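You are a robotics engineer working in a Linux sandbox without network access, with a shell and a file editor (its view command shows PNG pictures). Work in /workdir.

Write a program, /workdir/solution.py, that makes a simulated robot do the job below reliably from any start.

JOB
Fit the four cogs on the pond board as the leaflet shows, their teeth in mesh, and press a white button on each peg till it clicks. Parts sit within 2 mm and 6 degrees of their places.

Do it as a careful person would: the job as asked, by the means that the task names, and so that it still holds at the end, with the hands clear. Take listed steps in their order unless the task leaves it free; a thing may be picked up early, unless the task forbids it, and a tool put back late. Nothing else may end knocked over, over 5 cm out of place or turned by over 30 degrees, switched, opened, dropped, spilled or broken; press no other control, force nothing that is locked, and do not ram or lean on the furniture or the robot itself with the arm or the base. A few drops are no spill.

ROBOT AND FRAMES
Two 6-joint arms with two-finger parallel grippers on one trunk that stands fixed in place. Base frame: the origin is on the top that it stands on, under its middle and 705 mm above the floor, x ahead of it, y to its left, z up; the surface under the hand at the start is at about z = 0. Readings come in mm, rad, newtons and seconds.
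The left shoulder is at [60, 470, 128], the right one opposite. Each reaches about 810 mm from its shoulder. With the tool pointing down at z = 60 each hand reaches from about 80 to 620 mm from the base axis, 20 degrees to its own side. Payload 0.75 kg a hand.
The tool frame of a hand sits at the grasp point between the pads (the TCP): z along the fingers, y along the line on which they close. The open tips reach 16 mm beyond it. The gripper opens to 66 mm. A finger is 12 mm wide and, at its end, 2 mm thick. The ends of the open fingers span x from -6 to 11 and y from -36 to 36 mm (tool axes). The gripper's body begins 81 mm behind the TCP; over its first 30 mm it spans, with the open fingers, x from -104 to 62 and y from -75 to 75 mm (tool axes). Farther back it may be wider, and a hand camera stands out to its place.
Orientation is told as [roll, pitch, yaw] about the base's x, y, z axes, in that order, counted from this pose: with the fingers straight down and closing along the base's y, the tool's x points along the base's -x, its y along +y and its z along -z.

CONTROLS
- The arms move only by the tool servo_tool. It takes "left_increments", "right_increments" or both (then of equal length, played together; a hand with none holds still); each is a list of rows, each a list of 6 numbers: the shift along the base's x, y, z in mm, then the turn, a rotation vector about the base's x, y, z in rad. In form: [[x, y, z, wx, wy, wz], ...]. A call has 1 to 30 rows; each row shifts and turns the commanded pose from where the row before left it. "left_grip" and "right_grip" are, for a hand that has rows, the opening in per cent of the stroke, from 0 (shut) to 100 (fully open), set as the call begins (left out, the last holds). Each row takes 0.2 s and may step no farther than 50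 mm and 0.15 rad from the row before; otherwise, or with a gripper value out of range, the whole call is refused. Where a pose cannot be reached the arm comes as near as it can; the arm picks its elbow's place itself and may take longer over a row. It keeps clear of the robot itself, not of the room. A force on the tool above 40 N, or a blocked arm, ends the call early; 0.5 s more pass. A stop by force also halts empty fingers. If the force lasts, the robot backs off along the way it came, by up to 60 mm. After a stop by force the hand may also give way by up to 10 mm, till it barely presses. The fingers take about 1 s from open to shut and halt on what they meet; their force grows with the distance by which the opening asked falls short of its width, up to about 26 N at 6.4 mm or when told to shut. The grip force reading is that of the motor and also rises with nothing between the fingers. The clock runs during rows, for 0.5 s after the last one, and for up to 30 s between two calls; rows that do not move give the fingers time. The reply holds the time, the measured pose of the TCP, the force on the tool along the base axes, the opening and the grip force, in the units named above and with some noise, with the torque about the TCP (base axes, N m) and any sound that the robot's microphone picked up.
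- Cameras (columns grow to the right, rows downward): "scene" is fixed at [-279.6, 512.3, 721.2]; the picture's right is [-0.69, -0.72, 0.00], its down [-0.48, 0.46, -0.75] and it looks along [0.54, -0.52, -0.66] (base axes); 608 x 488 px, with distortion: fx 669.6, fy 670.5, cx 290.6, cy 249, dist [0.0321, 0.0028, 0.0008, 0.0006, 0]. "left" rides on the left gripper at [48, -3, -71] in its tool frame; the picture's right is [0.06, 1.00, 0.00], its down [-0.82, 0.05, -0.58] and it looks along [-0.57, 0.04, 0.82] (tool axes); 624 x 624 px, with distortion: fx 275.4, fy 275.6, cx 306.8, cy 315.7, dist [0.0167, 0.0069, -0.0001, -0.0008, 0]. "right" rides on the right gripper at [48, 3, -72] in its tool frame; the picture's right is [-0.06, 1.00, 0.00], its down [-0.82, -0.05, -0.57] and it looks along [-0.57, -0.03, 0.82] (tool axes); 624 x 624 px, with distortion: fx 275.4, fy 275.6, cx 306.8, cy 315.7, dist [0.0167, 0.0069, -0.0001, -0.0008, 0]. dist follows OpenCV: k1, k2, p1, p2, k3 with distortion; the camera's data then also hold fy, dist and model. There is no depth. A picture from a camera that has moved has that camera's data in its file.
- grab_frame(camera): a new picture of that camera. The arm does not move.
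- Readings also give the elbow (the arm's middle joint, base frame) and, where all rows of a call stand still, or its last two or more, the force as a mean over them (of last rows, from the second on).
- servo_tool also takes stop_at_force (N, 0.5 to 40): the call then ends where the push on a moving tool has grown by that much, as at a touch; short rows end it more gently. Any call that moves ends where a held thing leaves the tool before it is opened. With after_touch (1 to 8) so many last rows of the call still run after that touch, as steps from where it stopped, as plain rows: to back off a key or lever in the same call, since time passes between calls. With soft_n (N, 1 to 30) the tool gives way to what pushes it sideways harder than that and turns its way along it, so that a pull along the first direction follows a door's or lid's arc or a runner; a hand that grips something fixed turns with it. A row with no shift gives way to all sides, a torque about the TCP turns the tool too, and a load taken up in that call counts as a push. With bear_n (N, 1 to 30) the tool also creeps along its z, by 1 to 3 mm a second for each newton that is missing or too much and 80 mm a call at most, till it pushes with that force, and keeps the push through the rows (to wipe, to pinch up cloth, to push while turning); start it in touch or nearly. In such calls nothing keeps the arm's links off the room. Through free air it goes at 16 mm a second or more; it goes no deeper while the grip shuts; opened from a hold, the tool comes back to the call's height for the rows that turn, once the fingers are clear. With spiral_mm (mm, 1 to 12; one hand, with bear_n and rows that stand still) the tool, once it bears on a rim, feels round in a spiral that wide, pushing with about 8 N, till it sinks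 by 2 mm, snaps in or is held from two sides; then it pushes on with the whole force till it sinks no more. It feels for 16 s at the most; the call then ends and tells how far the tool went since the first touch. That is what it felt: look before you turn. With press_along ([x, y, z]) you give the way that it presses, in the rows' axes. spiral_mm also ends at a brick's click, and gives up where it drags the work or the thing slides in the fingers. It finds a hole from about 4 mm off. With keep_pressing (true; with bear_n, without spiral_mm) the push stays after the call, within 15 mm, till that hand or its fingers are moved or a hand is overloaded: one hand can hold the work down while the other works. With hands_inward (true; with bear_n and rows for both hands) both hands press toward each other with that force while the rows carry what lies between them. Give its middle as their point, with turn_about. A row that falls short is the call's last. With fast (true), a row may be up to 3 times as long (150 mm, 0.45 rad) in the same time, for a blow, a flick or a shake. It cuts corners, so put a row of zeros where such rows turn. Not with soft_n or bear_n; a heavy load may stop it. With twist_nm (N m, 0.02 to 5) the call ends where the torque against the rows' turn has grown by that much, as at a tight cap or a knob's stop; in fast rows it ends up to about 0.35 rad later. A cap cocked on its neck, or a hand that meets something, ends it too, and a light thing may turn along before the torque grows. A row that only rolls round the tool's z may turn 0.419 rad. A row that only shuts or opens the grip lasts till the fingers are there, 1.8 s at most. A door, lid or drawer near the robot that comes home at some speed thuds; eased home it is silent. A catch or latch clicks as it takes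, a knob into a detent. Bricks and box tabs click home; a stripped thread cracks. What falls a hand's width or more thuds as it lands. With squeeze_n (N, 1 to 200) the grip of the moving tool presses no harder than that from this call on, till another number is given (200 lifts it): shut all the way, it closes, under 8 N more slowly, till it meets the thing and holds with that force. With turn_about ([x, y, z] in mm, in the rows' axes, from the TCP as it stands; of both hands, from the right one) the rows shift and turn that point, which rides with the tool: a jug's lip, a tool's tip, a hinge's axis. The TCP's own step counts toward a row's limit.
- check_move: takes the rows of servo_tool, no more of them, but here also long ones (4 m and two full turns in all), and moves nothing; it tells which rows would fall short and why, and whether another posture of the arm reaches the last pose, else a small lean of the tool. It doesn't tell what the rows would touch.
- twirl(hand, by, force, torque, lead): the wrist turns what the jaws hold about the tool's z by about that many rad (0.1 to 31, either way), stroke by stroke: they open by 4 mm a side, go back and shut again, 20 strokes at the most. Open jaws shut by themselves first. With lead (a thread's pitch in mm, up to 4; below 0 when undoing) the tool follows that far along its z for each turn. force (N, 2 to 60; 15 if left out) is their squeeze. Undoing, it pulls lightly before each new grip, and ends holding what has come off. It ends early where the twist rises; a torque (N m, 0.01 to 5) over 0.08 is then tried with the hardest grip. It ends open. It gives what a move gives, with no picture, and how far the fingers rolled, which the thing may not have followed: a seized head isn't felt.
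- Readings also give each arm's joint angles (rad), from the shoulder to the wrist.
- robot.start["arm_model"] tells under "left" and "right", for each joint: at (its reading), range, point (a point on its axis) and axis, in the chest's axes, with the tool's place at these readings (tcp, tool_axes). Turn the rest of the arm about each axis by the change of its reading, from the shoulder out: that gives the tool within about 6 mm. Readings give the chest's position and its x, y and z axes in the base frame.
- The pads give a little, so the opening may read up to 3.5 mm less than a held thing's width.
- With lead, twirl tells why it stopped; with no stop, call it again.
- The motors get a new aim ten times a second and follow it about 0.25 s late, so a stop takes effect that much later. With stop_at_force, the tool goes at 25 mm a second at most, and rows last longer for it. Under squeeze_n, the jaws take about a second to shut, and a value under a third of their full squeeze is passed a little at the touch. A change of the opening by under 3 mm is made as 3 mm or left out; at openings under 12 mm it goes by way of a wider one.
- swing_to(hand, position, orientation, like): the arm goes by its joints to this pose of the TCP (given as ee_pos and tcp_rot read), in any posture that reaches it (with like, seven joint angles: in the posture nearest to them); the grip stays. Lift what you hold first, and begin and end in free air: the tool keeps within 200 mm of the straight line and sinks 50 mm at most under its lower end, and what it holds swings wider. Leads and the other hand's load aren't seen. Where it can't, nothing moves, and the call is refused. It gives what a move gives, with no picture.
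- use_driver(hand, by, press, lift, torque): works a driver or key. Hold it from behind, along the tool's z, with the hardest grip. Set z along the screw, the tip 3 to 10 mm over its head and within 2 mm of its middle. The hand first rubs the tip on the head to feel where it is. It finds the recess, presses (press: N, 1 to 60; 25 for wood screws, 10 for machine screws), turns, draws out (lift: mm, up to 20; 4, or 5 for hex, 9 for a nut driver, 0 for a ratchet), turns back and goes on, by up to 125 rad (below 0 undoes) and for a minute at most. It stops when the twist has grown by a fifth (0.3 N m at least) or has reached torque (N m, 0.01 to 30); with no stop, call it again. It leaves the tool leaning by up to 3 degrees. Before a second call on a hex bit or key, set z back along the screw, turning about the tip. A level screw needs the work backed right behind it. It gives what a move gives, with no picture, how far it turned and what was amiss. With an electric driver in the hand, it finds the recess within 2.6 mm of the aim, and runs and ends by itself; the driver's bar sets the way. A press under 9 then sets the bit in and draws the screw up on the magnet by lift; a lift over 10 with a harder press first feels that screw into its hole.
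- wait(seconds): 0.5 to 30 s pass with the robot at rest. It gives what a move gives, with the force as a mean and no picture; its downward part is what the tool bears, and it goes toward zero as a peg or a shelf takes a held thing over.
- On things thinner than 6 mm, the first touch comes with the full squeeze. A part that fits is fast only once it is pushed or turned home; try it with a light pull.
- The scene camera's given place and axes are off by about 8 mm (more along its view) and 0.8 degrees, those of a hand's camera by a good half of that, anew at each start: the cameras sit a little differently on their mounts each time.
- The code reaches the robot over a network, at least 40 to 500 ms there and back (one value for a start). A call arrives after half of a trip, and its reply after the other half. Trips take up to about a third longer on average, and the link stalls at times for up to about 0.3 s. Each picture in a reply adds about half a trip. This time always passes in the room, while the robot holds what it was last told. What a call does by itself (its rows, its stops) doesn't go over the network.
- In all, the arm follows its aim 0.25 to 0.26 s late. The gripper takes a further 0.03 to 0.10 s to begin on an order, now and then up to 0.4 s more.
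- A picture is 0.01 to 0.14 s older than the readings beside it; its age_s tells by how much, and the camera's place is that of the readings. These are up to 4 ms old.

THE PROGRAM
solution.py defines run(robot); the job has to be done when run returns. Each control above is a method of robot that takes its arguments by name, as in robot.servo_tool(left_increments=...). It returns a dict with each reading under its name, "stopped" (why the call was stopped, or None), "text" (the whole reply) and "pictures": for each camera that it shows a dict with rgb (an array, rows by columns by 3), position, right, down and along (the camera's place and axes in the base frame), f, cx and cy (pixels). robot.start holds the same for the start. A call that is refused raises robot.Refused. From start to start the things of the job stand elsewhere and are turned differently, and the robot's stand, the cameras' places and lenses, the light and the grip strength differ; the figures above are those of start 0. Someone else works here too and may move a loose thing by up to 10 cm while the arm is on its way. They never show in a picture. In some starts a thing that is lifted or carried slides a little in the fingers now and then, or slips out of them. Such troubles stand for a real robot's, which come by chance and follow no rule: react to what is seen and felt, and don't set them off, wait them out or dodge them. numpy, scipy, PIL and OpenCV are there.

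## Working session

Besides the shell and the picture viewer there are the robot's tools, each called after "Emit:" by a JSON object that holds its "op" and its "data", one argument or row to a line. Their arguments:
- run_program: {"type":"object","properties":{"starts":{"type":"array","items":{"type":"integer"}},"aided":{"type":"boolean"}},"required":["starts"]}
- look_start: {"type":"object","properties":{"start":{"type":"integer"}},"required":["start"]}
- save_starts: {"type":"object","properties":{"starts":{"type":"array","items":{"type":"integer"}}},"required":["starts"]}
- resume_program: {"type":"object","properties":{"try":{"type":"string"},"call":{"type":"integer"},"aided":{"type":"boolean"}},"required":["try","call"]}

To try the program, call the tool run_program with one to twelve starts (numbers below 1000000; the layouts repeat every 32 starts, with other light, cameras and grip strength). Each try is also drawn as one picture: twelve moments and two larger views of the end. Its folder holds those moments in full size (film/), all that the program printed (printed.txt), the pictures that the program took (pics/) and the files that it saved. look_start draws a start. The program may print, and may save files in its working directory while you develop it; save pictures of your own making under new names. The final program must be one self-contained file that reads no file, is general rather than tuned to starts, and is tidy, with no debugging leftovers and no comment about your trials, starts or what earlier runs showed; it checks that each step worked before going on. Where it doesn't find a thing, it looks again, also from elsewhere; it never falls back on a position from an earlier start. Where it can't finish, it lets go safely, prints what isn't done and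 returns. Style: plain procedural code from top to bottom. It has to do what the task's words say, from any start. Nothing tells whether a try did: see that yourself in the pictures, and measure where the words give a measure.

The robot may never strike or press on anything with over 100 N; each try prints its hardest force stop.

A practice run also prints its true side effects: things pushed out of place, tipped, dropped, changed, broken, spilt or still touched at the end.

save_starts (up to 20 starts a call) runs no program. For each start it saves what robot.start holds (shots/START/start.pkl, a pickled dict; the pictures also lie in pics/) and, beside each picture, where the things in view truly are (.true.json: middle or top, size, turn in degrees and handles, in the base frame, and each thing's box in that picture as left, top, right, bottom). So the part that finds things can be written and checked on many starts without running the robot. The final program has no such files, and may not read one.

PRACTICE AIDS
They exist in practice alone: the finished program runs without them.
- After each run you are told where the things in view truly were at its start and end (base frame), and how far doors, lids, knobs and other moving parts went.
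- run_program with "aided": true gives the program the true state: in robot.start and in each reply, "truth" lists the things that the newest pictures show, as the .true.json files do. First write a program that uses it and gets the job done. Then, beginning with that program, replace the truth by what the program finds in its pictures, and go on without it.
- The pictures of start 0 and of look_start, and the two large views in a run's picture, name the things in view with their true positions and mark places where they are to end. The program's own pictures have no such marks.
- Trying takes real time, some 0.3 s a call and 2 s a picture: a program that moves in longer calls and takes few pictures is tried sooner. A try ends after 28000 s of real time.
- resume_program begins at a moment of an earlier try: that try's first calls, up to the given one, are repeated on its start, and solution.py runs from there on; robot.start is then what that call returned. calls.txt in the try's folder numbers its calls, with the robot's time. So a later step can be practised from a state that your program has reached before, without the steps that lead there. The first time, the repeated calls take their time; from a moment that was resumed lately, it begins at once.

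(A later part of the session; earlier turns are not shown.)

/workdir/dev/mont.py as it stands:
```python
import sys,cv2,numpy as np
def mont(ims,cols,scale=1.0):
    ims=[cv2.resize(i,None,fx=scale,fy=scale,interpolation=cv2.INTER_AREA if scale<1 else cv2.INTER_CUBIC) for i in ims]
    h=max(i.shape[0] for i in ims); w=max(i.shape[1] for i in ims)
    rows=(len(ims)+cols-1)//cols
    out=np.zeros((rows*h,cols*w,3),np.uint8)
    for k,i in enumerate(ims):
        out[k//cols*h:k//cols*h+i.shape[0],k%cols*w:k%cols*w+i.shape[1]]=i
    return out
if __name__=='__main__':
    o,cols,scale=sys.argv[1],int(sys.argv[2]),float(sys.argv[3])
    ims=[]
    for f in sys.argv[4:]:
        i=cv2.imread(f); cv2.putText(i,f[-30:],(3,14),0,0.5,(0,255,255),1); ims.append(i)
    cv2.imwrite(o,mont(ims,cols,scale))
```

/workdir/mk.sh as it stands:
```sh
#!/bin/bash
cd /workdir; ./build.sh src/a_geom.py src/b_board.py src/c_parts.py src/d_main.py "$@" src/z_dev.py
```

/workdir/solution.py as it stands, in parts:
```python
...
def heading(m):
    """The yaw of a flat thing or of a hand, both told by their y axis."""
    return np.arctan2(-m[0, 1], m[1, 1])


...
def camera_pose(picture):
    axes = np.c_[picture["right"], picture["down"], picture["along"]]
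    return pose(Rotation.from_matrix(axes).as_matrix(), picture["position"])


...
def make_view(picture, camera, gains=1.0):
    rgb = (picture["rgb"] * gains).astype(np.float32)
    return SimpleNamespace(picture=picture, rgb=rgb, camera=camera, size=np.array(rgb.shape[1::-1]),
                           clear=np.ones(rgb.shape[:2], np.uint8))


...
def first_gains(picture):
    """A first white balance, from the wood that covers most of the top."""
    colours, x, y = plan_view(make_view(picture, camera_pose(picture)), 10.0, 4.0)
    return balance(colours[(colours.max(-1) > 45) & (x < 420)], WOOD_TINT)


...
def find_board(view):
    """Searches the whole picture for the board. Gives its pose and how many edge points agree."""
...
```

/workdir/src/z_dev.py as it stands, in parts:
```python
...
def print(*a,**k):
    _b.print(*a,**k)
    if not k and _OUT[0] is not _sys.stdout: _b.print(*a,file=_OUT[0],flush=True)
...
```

```bash
cd /workdir; cat src/b_board.py; cat src/c_parts.py
```

```text
# ---------------------------------------------------------------- pictures

def make_view(picture, camera, gains=1.0):
    rgb = (picture["rgb"] * gains).astype(np.float32)
    return SimpleNamespace(picture=picture, rgb=rgb, camera=camera, size=np.array(rgb.shape[1::-1]),
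                           clear=np.ones(rgb.shape[:2], np.uint8))


def hand_view(arm, picture):
    """A hand's picture, with its camera's calibrated pose and a mask of what the fingers hide."""
    q = joints_for(arm, camera_pose(picture) @ inverse(arm.mount_told), arm.q)
    hand = tool_at(arm, q + arm.offsets)
    view = make_view(picture, hand @ arm.mount, arm.gains)
    view.q, view.tool = q, hand
    for side in (-1, 1):
        corners = project(view, hand, (FINGER_SHAPE + [0, arm.width / 2, 0]) * [1, side, 1])
        corners = np.vstack([corners, view.size * [(1 + side) / 2, 1]]).astype(np.int32)
        cv2.fillConvexPoly(view.clear, cv2.convexHull(corners), 0)
    view.clear = cv2.erode(view.clear, np.ones((5, 5)))
    return view


def look(arm):
    reply = arm.robot.grab_frame(camera=arm.name)
    listen(arm, reply)
    view = hand_view(arm, reply["pictures"][arm.name])
    seen(arm, view)  #DEV
    return view


def project(view, m, points):
    """The pixels of points given in the frame m. What lies far outside the view lands off the picture."""
    p, picture = apply(inverse(view.camera) @ m, points), view.picture
    depth = np.maximum(p[..., 2], 1.0)
    x, y = np.clip(p[..., 0] / depth, -2, 2), np.clip(p[..., 1] / depth, -2, 2)
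    k1, k2, p1, p2, k3 = picture.get("dist", np.zeros(5))
    r = x * x + y * y
    gain = 1 + r * (k1 + r * (k2 + r * k3))
    return np.stack([picture["cx"] + picture["f"] * (x * gain + 2 * p1 * x * y + p2 * (r + 2 * x * x)),
                     picture["cy"] + picture.get("fy", picture["f"])
                     * (y * gain + 2 * p2 * x * y + p1 * (r + 2 * y * y))], -1)


def sample(image, pixels):
    pixels = pixels.astype(np.float32)
    return cv2.remap(image, pixels[..., 0], pixels[..., 1], cv2.INTER_LINEAR)


def in_picture(view, pixels, margin=5):
    inside = ((pixels > margin) & (pixels < view.size - 1 - margin)).all(-1)
    column, row = np.clip(pixels, 0, view.size - 1).astype(int).T
    return inside & (view.clear[row, column] > 0)


def tint(colour):
    """How red and how blue a colour is, each as the log of its ratio to green."""
    r, g, b = np.log(np.moveaxis(colour, -1, 0) + 3)
    return r - g, b - g


def balance(colours, true_tint):
    """The gains that give these colours their true tint."""
    red, blue = np.array(true_tint) - np.median(tint(colours), axis=1)
    return np.exp([red, 0, blue])


def first_gains(picture):
    """A first white balance, from the wood that covers most of the top."""
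    colours, x, y = plan_view(make_view(picture, camera_pose(picture)), 10.0, 4.0)
    return balance(colours[(colours.max(-1) > 45) & (x < 420)], WOOD_TINT)


def normals(view, m, points, tangents):
    """Pixels and normals of an edge. The normals point to the left of the tangents, as the picture is seen."""
    pixels = project(view, m, points)
    along = project(view, m, points + 0.1 * tangents) - pixels
    return pixels, np.c_[along[:, 1], -along[:, 0]] / (np.linalg.norm(along, axis=1)[:, None] + 1e-12)


def scan(view, pixels, across, reach):
    """The colours along each normal, at steps of half a pixel."""
    steps = np.arange(-reach - 5, reach + 5.1, 0.5)
    line = pixels[:, None] + steps[:, None] * across[:, None]
    side = 0.7 * across[:, None, ::-1] * [1, -1]
    return (sample(view.rgb, line - side) + sample(view.rgb, line + side)) / 2


def strongest(response, colours, reach):
    """The offset and height of each scan's peak, and the colours just before and after it."""
    rows, middle = np.arange(len(response)), response.shape[1] // 2
    k = 10 + response[:, 10:-10].argmax(1)
    a, b, c = response[rows, k - 1], response[rows, k], response[rows, k + 1]
    offset = (k - middle + np.clip(0.5 * (a - c) / np.minimum(a - 2 * b + c, -1e-9), -1, 1)) / 2
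    return offset, np.where((b >= a) & (b >= c), b, 0), colours[rows, k - 6], colours[rows, k + 6]


def rise(signal):
    return gaussian_filter1d(signal, 2, axis=1, order=1)


def fit(view, m, edges, reaches, prior=None, spread=(50, 50, 50, 0.5, 0.5, 0.5), least=15):
    """Fits a pose to the edges that edges(view, m, reach) finds. Gives it, and how many edge points agree."""
    prior, weight, agreeing = m if prior is None else prior, 0.5 / np.array(spread), 0
    for reach in reaches:
        points, found, across = edges(view, m, reach)
        if len(points) < least:
            return m, 0
        for _ in range(2):
            def misses(six):
                return ((project(view, m @ twist(six), points) - found) * across).sum(1)
            miss = misses(np.zeros(6))
            slope = np.stack([(misses(1e-4 * e) - miss) / 1e-4 for e in np.eye(6)], 1)
            trust = 1 / (1 + (miss / (reach / 4)) ** 2)
            drift = between(np.eye(4), inverse(prior) @ m)
            m = m @ twist(-np.linalg.solve(slope.T @ (slope * trust[:, None]) + np.diag(weight ** 2),
                                           slope.T @ (trust * miss) + weight ** 2 * drift))
        agreeing = int((np.abs(miss) < 0.7).sum())
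    return m, agreeing


# ---------------------------------------------------------------- the board

def board_print():
    """Points and tangents of the pond's rim (kind 0), its waves (1) and its fish (2 orange, 3 pink)."""
    lines = []
    for corner, way in (((1, -1), (0, 1)), ((1, 1), (-1, 0)), ((-1, 1), (0, -1)), ((-1, -1), (1, 0))):
        share = np.linspace(0.03, 1.97, 70)[:, None]
        lines.append((POND * (corner + share * way), np.tile(way, (70, 1)), 0))
    x = np.linspace(-97, 97, 130)
    for k in range(5):
        angle = 0.1884 * x + 0.986 - 1.005 * k
        lines.append((np.c_[x, 25.843 * k - 51.873 + 2.417 * np.sin(angle)],
                      np.c_[np.ones(130), 0.455 * np.cos(angle)], 1))
    angle = np.radians(np.linspace(35, 325, 24))
    for fish, kind in zip(FISH, (2, 2, 3)):
        lines.append((fish + np.c_[7.93 * np.cos(angle), 4.78 * np.sin(angle)],
                      np.c_[-7.93 * np.sin(angle), 4.78 * np.cos(angle)], kind))
    points, tangents = (np.pad(np.vstack([line[k] for line in lines]), ((0, 0), (0, 1))) for k in (0, 1))
    return points, -tangents, np.concatenate([[kind] * len(p) for p, _, kind in lines])


BOARD_PRINT = board_print()


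def is_pond(colour):
    red, blue = tint(colour)
    return (red < -0.06) & (red > -0.5) & (blue > -0.1) & (blue < 0.28) & (colour[..., 1] > 30)


def board_edges(view, m, reach):
    points, tangents, kind = BOARD_PRINT
    pixels, across = normals(view, m, points, tangents)
    colours = scan(view, pixels, across, reach)
    step = rise(colours)
    line = 20 * gaussian_filter1d(colours[..., 0], 3, axis=1, order=2)
    response = np.choose(kind[:, None], [-step[..., 2], line, step[..., 2], step[..., 1]])
    response /= gaussian_filter1d(colours[..., 1], 4, axis=1) + 5
    offset, height, inner, outer = strongest(response, colours, reach)
    good = np.choose(kind, [is_pond(inner) & (outer[:, 0] > 1.05 * outer[:, 2]), is_pond(inner) & is_pond(outer),
                            is_pond(outer) & (inner[:, 0] > 1.5 * inner[:, 2]),
                            is_pond(outer) & (inner[:, 0] > 1.15 * inner[:, 1])])
    good &= (height > 0.02) & in_picture(view, pixels, reach + 4)
    return points[good], (pixels + offset[:, None] * across)[good], across[good]


def plan_view(view, height, cell):
    """The picture laid onto a level plane: its colours, and the x and y of each cell."""
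    x, y = np.meshgrid(np.arange(20, 560, cell), np.arange(-420, 640, cell))
    pixels = project(view, np.eye(4), np.stack([x, y, np.full(x.shape, height)], -1))
    return sample(cv2.GaussianBlur(view.rgb, (0, 0), 1), pixels), x, y


def find_board(view):
    """Searches the whole picture for the board. Gives its pose and how many edge points agree."""
    colours, x, y = plan_view(view, BOARD_TOP, 4.0)
    votes = np.where(is_pond(colours), 1, np.where(colours.max(-1) > 45, -1, 0)).astype(np.float32)
    u, v = np.meshgrid(np.arange(-144, 145, 4.0), np.arange(-144, 145, 4.0))
    tries = []
    for yaw in np.radians(np.arange(0, 180, 4)):
        outside = (np.abs(np.stack([u, v], -1) @ spin(yaw)[:2, :2]) - POND).max(-1)
        stencil = np.where(outside < 0, 1, np.where(outside < 20, -1, 0)).astype(np.float32)
        score = cv2.filter2D(votes, -1, stencil, borderType=cv2.BORDER_CONSTANT)
        tries.append((score.max(), yaw, x.flat[score.argmax()], y.flat[score.argmax()]))
    _, yaw, *place = max(tries)
    fits = [fit(view, pose(spin(yaw + flip), [*place, BOARD_TOP]), board_edges, (14, 10, 7, 5, 3, 2, 2))
            for flip in (0, np.pi)]
    return max(fits, key=lambda result: result[1])


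def track_board(arm, view):
    """Brings the arm's idea of the board up to date, and tells whether the picture showed it."""
    spread = (10, 10, 0.3, 0.001, 0.001, 0.1)
    m, agreeing = fit(view, arm.board, board_edges, (10, 6, 4, 2, 2), spread=spread)
    if agreeing < 350 or length(between(arm.board, m)[:2]) > 4:
        other, count = find_board(view)
        if count > 1.15 * agreeing + 30 and other[2, 2] > 0.998 and abs(wrap(heading(other) - heading(m))) < 1.5:
            level = pose(spin(heading(other)), [*other[:2, 3], BOARD_TOP])
            m, agreeing = fit(view, level, board_edges, (6, 4, 2, 2), spread=spread)
    note('board', agreeing, between(arm.board, m) * [1, 1, 1, 57, 57, 57])  #DEV
    if agreeing >= 90:
        arm.board = m
    return agreeing >= 90


# ---------------------------------------------------------------- the fingers and the calibration

def finger_edges(view, m, reach):
    """The outline of the open fingers' ends. With a long reach, each finger is sought as a whole."""
    corners = np.array([[13.77, 10.35, -5], [10.1, 0, 15.55], [-0.4, 0, 15.58], [-6.35, 1.56, -2]])
    share = np.linspace(0.15, 0.85, 12)[:, None]
    results = []
    for side in (-1, 1):
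        ends = (corners + [0, STROKE / 2, 0]) * [1, side, 1]
        points = np.vstack([a + share * (b - a) for a, b in zip(ends, ends[1:])])
        pixels, across = normals(view, m, points, -side * np.repeat(np.diff(ends, axis=0), 12, 0))
        if reach > 5:
            shifts = np.mgrid[-35:36, -35:36].reshape(2, -1).T[:, None]
            light = cv2.GaussianBlur(np.log(view.rgb.mean(2) + 15), (0, 0), 1.2)
            contrast = sample(light, pixels + shifts + 2.5 * across) - sample(light, pixels + shifts - 2.5 * across)
            pixels = pixels + shifts[np.clip(contrast, -0.3, 0.3).sum(1).argmax()]
        colours = scan(view, pixels, across, min(reach, 3))
        offset, height, _, _ = strongest(rise(colours.mean(2)), colours, reach)
        results.append([part[height > 1.5] for part in (points, pixels + offset[:, None] * across, across)])
    return [np.vstack(parts) for parts in zip(*results)]


def calibrate(arm, views, boards):
    """Finds the camera's mount from the fingers, and the joints' offsets from several views of the board."""
    blend = make_view(views[0].picture, arm.mount_told)
    blend.rgb = np.mean([view.rgb for view in views], 0)
    fingers, agreeing = fit(blend, np.eye(4), finger_edges, (30, 30, 3, 2, 2), spread=(8, 8, 8, 0.01, 0.01, 0.01))
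    points, found, across = finger_edges(blend, fingers, 2)
    keep = np.abs(((project(blend, fingers, points) - found) * across).sum(1)) < 0.7
    seen = [inverse(view.camera) @ board for view, board in zip(views, boards)]

    def unpack(x):
        return x[:6], arm.mount_told @ twist(x[6:12]), pose(spin(x[14]), [x[12], x[13], BOARD_TOP])

    def residuals(x):
        offsets, blend.camera, board = unpack(x)
        gaps = [between(board, tool_at(arm, view.q + offsets) @ blend.camera @ m) for view, m in zip(views, seen)]
        tips = ((project(blend, np.eye(4), points) - found) * across).sum(1)[keep]
        return np.r_[(np.array(gaps) / [0.5, 0.5, 0.5, 0.002, 0.002, 0.002]).ravel(), tips / 4,
                     offsets / 0.03, x[6:9] / 5, x[9:12] / 0.008]

    x = least_squares(residuals, np.r_[np.zeros(12), boards[0][:2, 3], heading(boards[0])])
    worst = np.abs(residuals(x)[:6 * len(views)]).max()
    note('calib', arm.name, 'fingers', agreeing, 'worst', worst, 'offs', np.degrees(x[:6]), 'dX', x[6:9], np.degrees(x[9:12]), 'board', x[12:14], np.degrees(x[14]), 'fing', between(np.eye(4), inverse(arm.mount_told) @ inverse(fingers) @ arm.mount_told)[:3])  #DEV
    if agreeing < 35 or worst > 5:
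        return False
    arm.offsets, arm.mount, arm.board = unpack(x)
    return True


# ---------------------------------------------------------------- the cogs and the buttons

def ring(radius, height, count=40):
    angle = np.arange(count) * 2 * np.pi / count
    return np.c_[radius * np.cos(angle), radius * np.sin(angle), np.full(count, height)]


def part_shape(kind):
    """The corners of the convex bodies that make up a part. Its frame lies in the middle of its foot."""
    if kind == "white":
        profile = (9.15, 0), (9.15, 12.3), (8.5, 13.6), (7.4, 14.9), (4.9, 16.8), (1.5, 18)
        return [np.vstack([ring(radius, height) for radius, height in profile])]
    pitch = 2.0 * TEETH[kind]
    tooth = np.array([[pitch + out, side * half * share, z]
                      for out, half in ((-5.3, 2.85), (-0.25, 2.76), (3.5, 0.78))
                      for side in (-1, 1) for z, share in ((0, 0.32), (1.83, 1), (7.2, 1), (9, 0.32))])
    disc = np.vstack([ring(pitch - 4.35, 0, 72), ring(pitch - 4.35, 9, 72)])
    hub = np.vstack([ring(10.8, 8), ring(10.8, 23), ring(9.8, 24)])
    return [disc, hub] + [tooth @ spin(2 * np.pi * k / TEETH[kind]).T for k in range(TEETH[kind])]


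SHAPES = {kind: part_shape(kind) for kind in [*TEETH, "white"]}


def has_colour(kind, colour):
    red, blue = tint(colour)
    if kind == "red":
        return (red > 0.6) & (red - blue > 0.6) & (blue > -0.75)
    if kind == "yellow":
        return (blue < -0.75) & (red > -0.1) & (red < 0.5)
    if kind == "blue":
        return (blue - red > 0.6) & (blue > 0.15)
    if kind == "green":
        return (red < -0.4) & (blue < -0.25)
    return (blue - red > -0.55) & (blue - red < 0.3) & (np.abs(red + blue) < 0.4) & (colour[..., 1] > 15)


def colour_mask(view, kind):
    """The pixels of a part's colour. White is what is clearly less warm than the wood around it."""
    colours = cv2.GaussianBlur(view.rgb, (0, 0), 1.2)
    mask = has_colour(kind, colours)
    if kind == "white":
        red, blue = tint(colours)
        cool = np.clip(128 + 100 * (blue - red), 0, 255).astype(np.uint8)
        around = np.minimum(cv2.medianBlur(cool, 151), 100)
        mask &= (cool > around + 14) & (red > -0.09)
    return cv2.morphologyEx(mask.astype(np.uint8) & view.clear, cv2.MORPH_OPEN, np.ones((3, 3)))


def silhouette(view, m, kind):
    """The part's mask in the picture, and the corners of each of its bodies' outlines."""
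    mask, outlines = np.zeros_like(view.clear), []
    for body in SHAPES[kind]:
        pixels = project(view, m, body)
        hull = cv2.convexHull(pixels.astype(np.float32), returnPoints=False).ravel()
        cv2.fillConvexPoly(mask, np.round(16 * pixels[hull]).astype(np.int32), 1, shift=4)
        outlines.append(np.c_[body, pixels][np.r_[hull, hull[0]]])
    return mask, outlines


def part_outline(view, m, kind):
    """Points on the part's outline where the fingers do not hide it, with their pixels and outward normals."""
    mask, outlines = silhouette(view, m, kind)
    rows = []
    for corners in outlines:
        sides = np.diff(corners, axis=0)
        ends = np.r_[0, np.cumsum(np.linalg.norm(sides[:, 3:], axis=1) + 1e-9)]
        way = np.arange(0, ends[-1], 1.5 if kind == "white" else 2.5)
        k = np.searchsorted(ends, way, side="right") - 1
        sides = sides[k] / np.diff(ends)[k, None]
        rows.append(np.c_[corners[k] + (way - ends[k])[:, None] * sides, sides[:, 4], -sides[:, 3]])
    rows = np.vstack(rows)
    for gap in (1.6, 4):
        rows = rows[in_picture(view, rows[:, 3:5] + gap * rows[:, 5:]) & in_picture(view, rows[:, 3:5])]
        column, row = np.round(rows[:, 3:5] + gap * rows[:, 5:]).astype(int).T
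        rows = rows[mask[row, column] == 0]
    return rows[:, :3], rows[:, 3:5], rows[:, 5:]


def part_edges(kind):
    def edges(view, m, reach):
        points, pixels, across = part_outline(view, m, kind)
        if len(points) == 0:
            return points, pixels, across
        colours = scan(view, pixels, across, reach)
        own = has_colour(kind, gaussian_filter1d(colours, 1.5, axis=1))
        step = rise(45 * (colours / 100) ** 2.2 if kind == "white" else colours)
        border = np.roll(own, 5, 1) & (kind == "white" or ~np.roll(own, -5, 1))
        response = np.linalg.norm(step - 0.7 * step.mean(2, keepdims=True), axis=2)
        offset, height, _, _ = strongest(response * border, colours, reach)
        good = height > (0.4 if kind == "white" else 0.6)
        return points[good], (pixels + offset[:, None] * across)[good], across[good]
    return edges


def fit_part(view, kind, m, reaches, spread):
    """Fits a part near m. Gives its pose and the share of its outline that the picture bears out."""
    m, agreeing = fit(view, m, part_edges(kind), reaches, spread=spread, least=10)
    return m, agreeing / max(len(part_outline(view, m, kind)[0]), 30)


def ground_point(view, pixel, height):
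    """The point at this height that the pixel shows, or None."""
    picture = view.picture
    ray = view.camera[:3, :3] @ [*((pixel - [picture["cx"], picture["cy"]]) / picture["f"]), 1]
    return view.camera[:3, 3] + ray * (height - view.camera[2, 3]) / ray[2] if ray[2] < -0.2 else None


def centre_on(view, kind, m, blob):
    """Slides a part along the top till its outline covers the blob."""
    for _ in range(3):
        mask = silhouette(view, m, kind)[0] & view.clear
        if not mask.any():
            break
        slope = project(view, pose(place=m[:3, 3]), np.eye(3)[:2]) - project(view, m, np.zeros(3))
        shift = np.argwhere(blob).mean(0) - np.argwhere(mask).mean(0)
        m = moved(m, np.r_[np.linalg.solve(slope.T, shift[::-1]), np.zeros(4)])
    mask = silhouette(view, m, kind)[0] & view.clear
    return m, (mask & blob).sum() / (mask | blob).sum()


def turn_to_crank(view, m):
    """Turns the red cog's frame by whole teeth, so that its x axis points at the crank."""
    turns = [m @ pose(spin(2 * np.pi * k / TEETH["red"])) for k in range(TEETH["red"])]
    crank = np.vstack([ring(2.5, z, 8) + [CRANK, 0, 0] for z in (12, 16, 20, 24)])
    pixels = np.array([project(view, turned, crank) for turned in turns])
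    pale = ~has_colour("red", sample(view.rgb, pixels)) & in_picture(view, pixels.reshape(-1, 2)).reshape(-1, 32)
    return turns[pale.sum(1).argmax()]


def find_parts(view, kind):
    """All parts of this kind that stand upright in the picture, as (share borne out, pose)."""
    count, labels, stats, centres = cv2.connectedComponentsWithStats(colour_mask(view, kind))
    results = []
    for k in np.flatnonzero(stats[1:, cv2.CC_STAT_AREA] > 60) + 1:
        place = ground_point(view, centres[k], 14.0)
        if place is None or not (60 < place[0] < 500 and abs(place[1]) < 640):
            continue
        m, overlap = centre_on(view, kind, pose(place=[*place[:2], 6]), (labels == k).astype(np.uint8))
        if overlap < 0.4:
            continue
        if kind == "white":
            m, share = fit_part(view, kind, m, (5, 4, 3, 2, 2), (20, 20, 0.7, 0.001, 0.001, 0.001))
        else:
            turns = [m @ pose(spin(2 * np.pi * step / 4 / TEETH[kind])) for step in range(4)]
            fits = [fit_part(view, kind, turned, (6, 4, 3), (20, 20, 20, 0.03, 0.03, 1)) for turned in turns]
            m = max(fits, key=lambda result: result[1])[0]
            m, share = fit_part(view, kind, m, (4, 3, 2, 2), (20, 20, 20, 0.03, 0.03, 1))
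        score = share * overlap if kind == "white" else share
        results.append((score, turn_to_crank(view, m) if kind == "red" else m))
    return sorted(results, key=lambda result: -result[0])
```

```bash
cd /workdir; ls runs | tail -20; ls runs/014_start2 | head -30; grep -n "parts white\|=====\|The " runs/014_start2/notes.txt | tail -50; cat dev/k18.py; cat dev/crop.py
```

```text
008_start3
009_start1
010_start1
010_start2
010_start24
010_start4
011_start1
011_start2
011_start24
011_start5
012_start1
012_start24
013_start1
013_start24
014_start13
014_start16
014_start2
014_start25
014_start30
014_start8
calls.txt
film
film.png
log.pkl
pics
printed.txt
solution.py
import sys,pickle,re; sys.path[:0]=['.','dev']
from solution import *
import solution as S
S.note=lambda *a:None
def views(run):
    log,kp=pickle.load(open(run+'/log.pkl','rb'))
    out={}
    for k in kp:
        if k[1]=='view':
            arm=SimpleNamespace(**k[3]); out[k[0]]=(arm,log[k[0]][2])
    return out
def edges_g(kind,g,w):
    def edges(view, m, reach):
        points, pixels, across = part_outline(view, m, kind)
        colours = scan(view, pixels, across, reach)
        own, step = has_colour(kind, gaussian_filter1d(colours, 1.5, axis=1)), rise(100/g*(colours/100)**g)
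        border = np.roll(own, 5, 1)
        response = np.linalg.norm(step - w * step.mean(2, keepdims=True), axis=2)
        offset, height, _, _ = strongest(response * border, colours, reach)
        good = height > 0.4
        return points[good], (pixels + offset[:, None] * across)[good], across[good]
    return edges
if __name__=='__main__':
  for run in sys.argv[1:]:
    V=views(run); txt=open(run+'/printed.txt').read()
    for blk in txt.split('===== white')[1:]:
        H=re.findall(r'\[(\d+)\] held [\d.]+ \[([^\]]*)\]',blk)[:3]
        if len(H)<3: continue
        s=blk.split('\n')[0][:13]
        for g,w in ((1,.7),(2.2,.7),(1,0),(2.2,0)):
            zs=[]
            for i,p in H:
                arm,r=V[int(i)]; v=hand_view(arm,r['pictures'][arm.name])
                m,n=fit(v,v.tool@pose(DOWN@turn([0,0,0]),np.array(p.split(),float)) if abs(v.tool[2,2])>.999 else pose(np.eye(3),apply(v.tool,np.array(p.split(),float))),edges_g('white',g,w),(4,3,2,2,2),spread=(9,9,9,.003,.003,.003),least=10)
                zs.append((inverse(v.tool)@m)[2,3])
            s+=f'  | {zs[0]:.1f} {zs[1]-zs[0]:+.1f} {zs[2]-zs[0]:+.1f}'
        print(run[-7:],s)
import sys,pickle; sys.path[:0]=['.','dev']
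import numpy as np,cv2
from mont import mont
log,kp=pickle.load(open(sys.argv[1]+'/log.pkl','rb'))
box=[int(v) for v in sys.argv[2].split(',')]; z=float(sys.argv[3])
ims=[]
for i in map(int,sys.argv[4:]):
    while log[i][0]!='grab_frame': i+=1
    im=(255*(log[i][2]['pictures'][log[i][1]['camera']]['rgb'][box[1]:box[3],box[0]:box[2],::-1]/255.)**.6).astype(np.uint8); im=cv2.resize(im,None,fx=z,fy=z,interpolation=cv2.INTER_CUBIC); cv2.putText(im,str(i),(3,14),0,.5,(0,255,255)); ims.append(im)
cv2.imwrite('view/a.png',mont(ims,4))grep: runs/014_start2/notes.txt: No such file or directory
```

```bash
cd /workdir; grep -n "parts white\|=====\|The " runs/014_start2/printed.txt | tail -30 | cut -c1-200; python3 dev/crop.py runs/014_start2 0,0,624,624 0.75 398 408 418 423
```

```text
52:[38] parts white [(np.float64(0.36), [258.3, -162.4, 6.4])]
57:[38] parts white [(np.float64(0.3), [430.6, -60.9, 6.0])]
62:[38] parts white []
67:[38] parts white []
72:[41] parts white [(np.float64(0.92), [227.0, 286.2, 5.4]), (np.float64(0.8), [220.6, 346.3, 5.9])]
74:[41] ===== red left red 0.82 [302.36 416.95   6.18]
93:[70] ===== yellow left yellow 0.79 [251.17 -90.49   5.29]
111:The yellow part: the part is not seen in the fingers.
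115:[113] parts white []
116:[113] ===== yellow left yellow 0.63 [252.95 -88.19   5.22]
137:[143] ===== blue right blue 0.83 [ 340.5  -134.26    5.78]
158:[177] ===== green left green 0.79 [312.84 302.27   3.69]
179:[209] ===== white right green 0.97 [ 258.24 -164.82    4.62]
180:[215] parts white [(np.float64(0.97), [260.1, -165.8, 4.9])]
182:[218] parts white [(np.float64(0.93), [260.1, -166.0, 6.6])]
257:[283] ===== white left red 0.92 [226.95 286.16   5.4 ]
258:[288] parts white [(np.float64(0.98), [221.6, 346.2, 4.2]), (np.float64(0.96), [217.1, 407.3, 3.9]), (np.float64(0.96), [227.9, 285.4, 4.6])]
260:[291] parts white [(np.float64(0.97), [217.1, 407.7, 4.0]), (np.float64(0.95), [227.4, 284.9, 5.5]), (np.float64(0.88), [221.3, 345.9, 4.7])]
305:[335] ===== white left yellow 0.8 [220.56 346.35   5.95]
306:[338] parts white [(np.float64(0.96), [221.0, 345.6, 4.5]), (np.float64(0.94), [216.8, 406.4, 4.0])]
308:[341] parts white [(np.float64(0.93), [216.4, 405.6, 4.5]), (np.float64(0.92), [220.5, 344.7, 5.1])]
367:[398] parts white [(np.float64(0.29), [313.9, 132.2, 6.5]), (np.float64(0.27), [347.2, 75.3, 6.4])]
368:[403] parts white []
369:[408] parts white [(np.float64(0.53), [345.9, 22.1, 6.1]), (np.float64(0.4), [348.5, 97.1, 5.9]), (np.float64(0.27), [315.1, 160.1, 6.2]), (np.float64(0.24), [491.8, 282.7, 5.9])]
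370:[413] parts white []
371:[418] parts white [(np.float64(0.34), [358.2, 15.2, 6.2]), (np.float64(0.3), [332.2, 153.3, 6.1])]
372:[423] parts white [(np.float64(0.67), [361.8, 151.3, 6.3]), (np.float64(0.56), [360.1, 72.9, 6.4]), (np.float64(0.5), [331.8, 211.4, 6.4]), (np.float64(0.46), [223.1, 401.4, 5.8])]
373:[423] ===== white left blue 0.46 [223.07 401.35   5.82]
374:[428] parts white [(np.float64(0.9), [215.6, 405.2, 4.2])]
376:[431] parts white [(np.float64(0.87), [215.3, 404.6, 5.0])]
```

View /workdir/view/a.png

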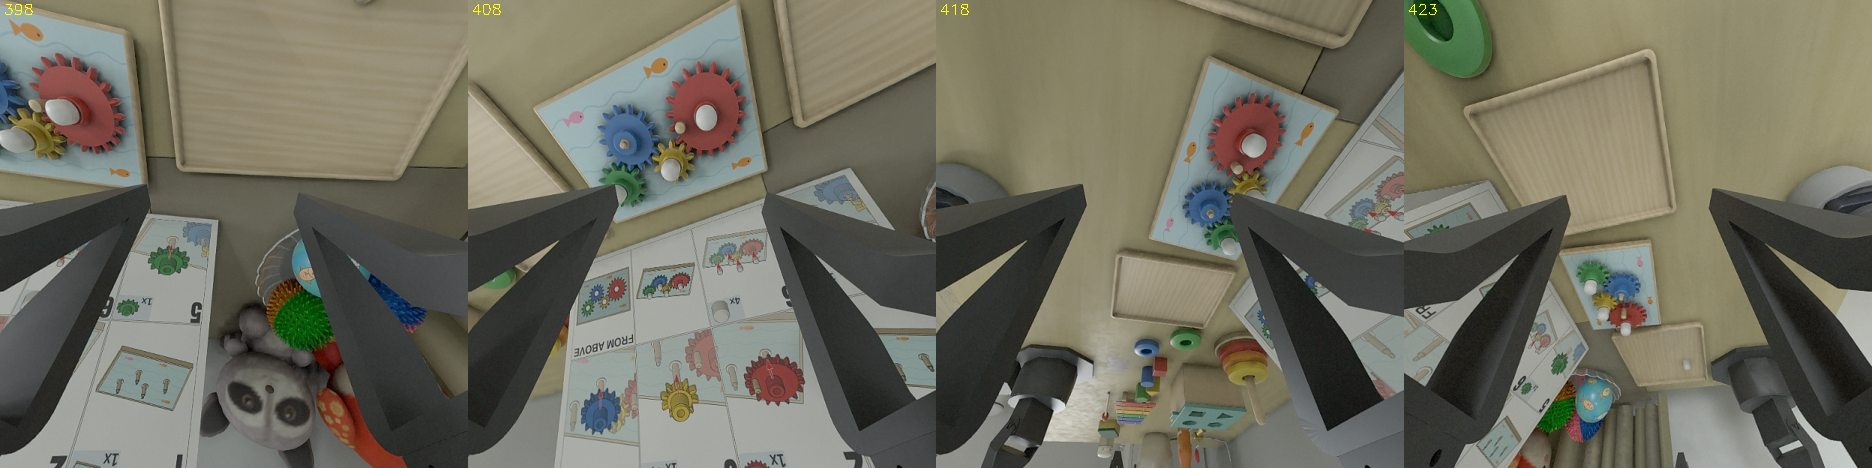

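```bash
cd /workdir; ./mk.sh; ls shots | tr '\n' ' '; cat > dev/k30.py <<'E'
import sys,pickle,json,glob,os; sys.path[:0]=['.','dev']
import solution as S
from solution import *
S.note=lambda *a:None
for d in sorted(glob.glob('shots/*'),key=lambda s:int(s.split('/')[1])):
    st=pickle.load(open(d+'/start.pkl','rb')); p=st['pictures']['scene']
    m,n=find_board(make_view(p,camera_pose(p),first_gains(p)))
    T=json.load(open(glob.glob(d+'/pics/*scene*.true.json')[0]))
    T=T if isinstance(T,list) else T.get('things',T)
    b=[t for t in T if 'board' in t['name']][0]
    print(d,n,m[:3,3].round(),round(np.degrees(heading(m))),round(m[2,2],4),b.get('centre'),b.get('yaw',b.get('turn')), st['left_ee_pos'],st['right_ee_pos'])
E
python3 dev/k30.py; cat dev/sum.py dev/st.py dev/bm.py dev/tp.py
```

```text
0 1 10 11 12 13 14 15 16 17 18 19 2 20 21 22 23 24 25 26 27 28 29 3 30 31 4 5 6 7 8 9 shots/0 738 [284.  37.  26.] 37 0.9999 [273.0, 43.0, 26.0] 37.0 [295.6, 195.3, 288.7] [346.9, -71.2, 216.3]
shots/1 804 [296.  57.   9.] -90 0.9999 [290.0, 42.0, 26.0] -91.0 [330.5, 257.4, 253.9] [348.9, -59.1, 214.6]
shots/2 753 [318. 101.  38.] -95 0.9995 [319.0, 95.0, 26.0] -96.0 [350.0, 312.8, 276.2] [289.3, -26.4, 266.9]
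shots/3 676 [304.  29.  10.] -178 0.9986 [304.0, 36.0, 26.0] -178.0 [294.8, 196.5, 275.7] [347.8, -66.6, 215.9]
shots/4 774 [355.  36.   9.] -96 1.0 [359.0, 37.0, 26.0] -96.0 [352.4, 225.3, 216.7] [283.0, -64.1, 255.1]
shots/5 538 [258.  62.  22.] -5 0.9998 [237.0, 53.0, 26.0] -5.0 [289.8, 203.8, 274.1] [337.5, -108.1, 217.2]
shots/6 829 [272.  36.  27.] -25 0.9999 [266.0, 48.0, 26.0] -24.0 [291.7, 201.4, 308.6] [351.0, -47.0, 216.2]
shots/7 628 [266.  23.  28.] -10 0.9999 [273.0, 21.0, 26.0] -10.0 [370.1, 195.5, 217.6] [341.0, -95.7, 216.6]
shots/8 790 [356.  47.  27.] 84 0.9986 [352.0, 36.0, 26.0] 84.0 [442.1, 331.1, 217.5] [342.5, -90.5, 216.3]
shots/9 848 [334.  55.  27.] -81 0.9998 [338.0, 41.0, 26.0] -82.0 [349.4, 230.9, 238.4] [341.5, -91.1, 217.0]
shots/10 823 [293.  61.   6.] -90 0.9999 [294.0, 48.0, 26.0] -90.0 [307.5, 176.9, 280.7] [348.1, -65.7, 214.8]
shots/11 710 [306.  33.  23.] -87 0.9997 [316.0, 38.0, 26.0] -86.0 [341.1, 242.5, 274.0] [348.0, -65.6, 215.2]
shots/12 789 [317.  61.  27.] -87 0.9999 [328.0, 48.0, 26.0] -88.0 [405.4, 258.0, 216.8] [339.2, -102.3, 215.1]
shots/13 792 [339.  35.  12.] -83 1.0 [339.0, 46.0, 26.0] -83.0 [363.2, 208.8, 216.5] [344.8, -79.7, 215.0]
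shots/14 786 [258.  38.  23.] 98 0.9999 [257.0, 37.0, 26.0] 98.0 [297.2, 193.6, 261.9] [347.4, -67.5, 215.8]
shots/15 833 [272.  71.  22.] -16 1.0 [270.0, 59.0, 26.0] -16.0 [295.6, 195.7, 308.6] [342.6, -88.5, 216.2]
shots/16 556 [321. 104.  23.] -91 0.999 [335.0, 101.0, 26.0] -92.0 [307.9, 283.5, 323.2] [289.5, 9.1, 213.7]
shots/17 614 [264.  45.  20.] -89 1.0 [261.0, 50.0, 26.0] -89.0 [356.8, 283.4, 217.8] [344.3, -82.9, 216.3]
shots/18 784 [305.  50.  26.] -152 1.0 [306.0, 48.0, 26.0] -152.0 [295.0, 197.5, 294.5] [339.3, -101.1, 241.4]
shots/19 823 [248.  71.  30.] 3 0.9999 [251.0, 68.0, 26.0] 3.0 [347.2, 277.1, 270.1] [350.9, -47.6, 215.9]
shots/20 444 [301.  36.   8.] -96 0.9998 [316.0, 47.0, 26.0] -96.0 [315.8, 161.1, 247.4] [347.9, -66.9, 214.5]
shots/21 737 [249.  27.  21.] -6 0.9998 [237.0, 25.0, 26.0] -6.0 [356.6, 219.5, 239.3] [335.3, -111.7, 216.8]
shots/22 758 [326.  19.  22.] 7 1.0 [324.0, 40.0, 26.0] 7.0 [285.5, 210.0, 294.8] [342.2, -89.2, 216.2]
shots/23 753 [325.  39.  41.] -89 0.9974 [323.0, 51.0, 26.0] -88.0 [308.6, 174.4, 263.9] [341.8, -91.0, 215.5]
shots/24 812 [330. 139.  27.] -98 1.0 [327.0, 141.0, 26.0] -98.0 [291.7, 414.5, 272.5] [290.0, -1.1, 214.6]
shots/25 783 [353.  41.   5.] -93 1.0 [357.0, 38.0, 26.0] -94.0 [377.5, 180.3, 216.6] [343.4, -84.7, 215.5]
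shots/26 801 [239.  41.  16.] -103 0.9999 [238.0, 44.0, 26.0] -103.0 [288.1, 206.9, 308.9] [343.2, -87.6, 238.0]
shots/27 657 [245.  42.  21.] -29 0.9999 [252.0, 41.0, 26.0] -30.0 [361.5, 211.6, 217.9] [340.9, -96.1, 216.6]
shots/28 791 [341.  66.  11.] -89 0.9997 [322.0, 40.0, 26.0] -89.0 [333.9, 252.4, 281.4] [350.7, -51.1, 214.6]
shots/29 668 [318.  33.  12.] 17 0.9999 [321.0, 42.0, 26.0] 16.0 [305.2, 179.5, 264.2] [349.1, -60.0, 215.6]
shots/30 507 [307.  36.  13.] -9 0.9998 [303.0, 42.0, 26.0] -9.0 [300.8, 188.0, 275.1] [340.1, -97.9, 216.5]
shots/31 675 [291.  35.  37.] -14 0.9999 [282.0, 24.0, 26.0] -14.0 [368.7, 198.5, 217.4] [337.2, -106.6, 216.8]
import sys,pickle,re,glob
import numpy as np
for run in sorted(sum([glob.glob('runs/%s*'%a) for a in sys.argv[1:]],[])):
    txt=re.sub(' +',' ',open(run+('/notes.txt' if glob.glob(run+'/notes.txt') else '/printed.txt')).read())
    L=txt.split('\n')
    print('##',run[5:],'snaps',txt.count('heard: snap'),'retries',txt.count('RETRY'),'nopress',txt.count('PRESSED False'),'pitches',[int(float(x)) for x in re.findall(r'plan \[ ?\S+ (\S+)',txt) if float(x)!=0])
    for l in L:
        if l and (not l.startswith('[') or 'STOPPED' in l or ('TEXT' in l and 'snap' not in l)): print('    ',l[:200])
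import sys,re,glob
import numpy as np
G={}
for run in sorted(sum([glob.glob('runs/%s*'%a) for a in sys.argv[1:]],[])):
    f=run+('/notes.txt' if glob.glob(run+'/notes.txt') else '/printed.txt'); kind=None; prev=''
    for l in open(f):
        w=l.split()
        if len(w)<3: continue
        if w[1]=='=====': kind=w[2]; G.setdefault(('sight',kind),[]).append((float(w[5]),run[5:],w[0]))
        if w[1]=='held': G.setdefault(('held',kind),[]).append((float(w[2]),run[5:],w[0]))
        if w[1]=='seat': G.setdefault(('seat',w[2],'own' if w[2]==kind else 'neighbour'),[]).append((float(w[3]),run[5:],w[0]))
        if w[1]=='board': G.setdefault(('board',kind),[]).append((float(w[2]),run[5:],w[0]))
        if w[1]=='calib': G.setdefault(('calib',),[]).append((-float(w[6]),run[5:],w[0])); G.setdefault(('fingers',),[]).append((float(w[4]),run[5:],w[0]))
        if w[1]=='parts' and kind==w[2]:
            s=re.findall(r'\((?:np.float64\()?([\d.]+)\)?, \[',l)
            if s: G.setdefault(('near',kind),[]).append((float(s[0]),run[5:],w[0]))
for k in sorted(G,key=str):
    a=sorted(G[k]); print(k,len(a),'median',a[len(a)//2][0],'low',[f'{x} {r[6:]}{i}' for x,r,i in a[:4]])
import sys,pickle
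for run in sys.argv[1:]:
    log,kp=pickle.load(open(run+'/log.pkl','rb')); last=None; out=[]
    for i,(n,k,r) in enumerate(log):
        for t in r.get('truth',[]):
            if t['name']=='cog board':
                c=(*t['centre'][:2],t['yaw'])
                if last is None or max(abs(a-b) for a,b in zip(c,last))>1.5: out.append((i,c)); last=c
    print(run,out)
import sys,pickle
log,kp=pickle.load(open(sys.argv[1]+'/log.pkl','rb')); name=sys.argv[2]; last=None
for i,(n,k,r) in enumerate(log):
    if not int(sys.argv[3])<=i<=int(sys.argv[4]): continue
    ts=[(t['centre'],t['tilt']) for t in r.get('truth',[]) if name in t['name']]
    w=[(h[0],r[h+'_ee_pos'],r[h+'_gripper_width']) for h in('left','right') if h+'_increments' in k]
    print(i,n[:5],r.get('t'),w,ts if ts!=last else '',r.get('stopped') or '',r.get('heard') or ''); last=ts
```

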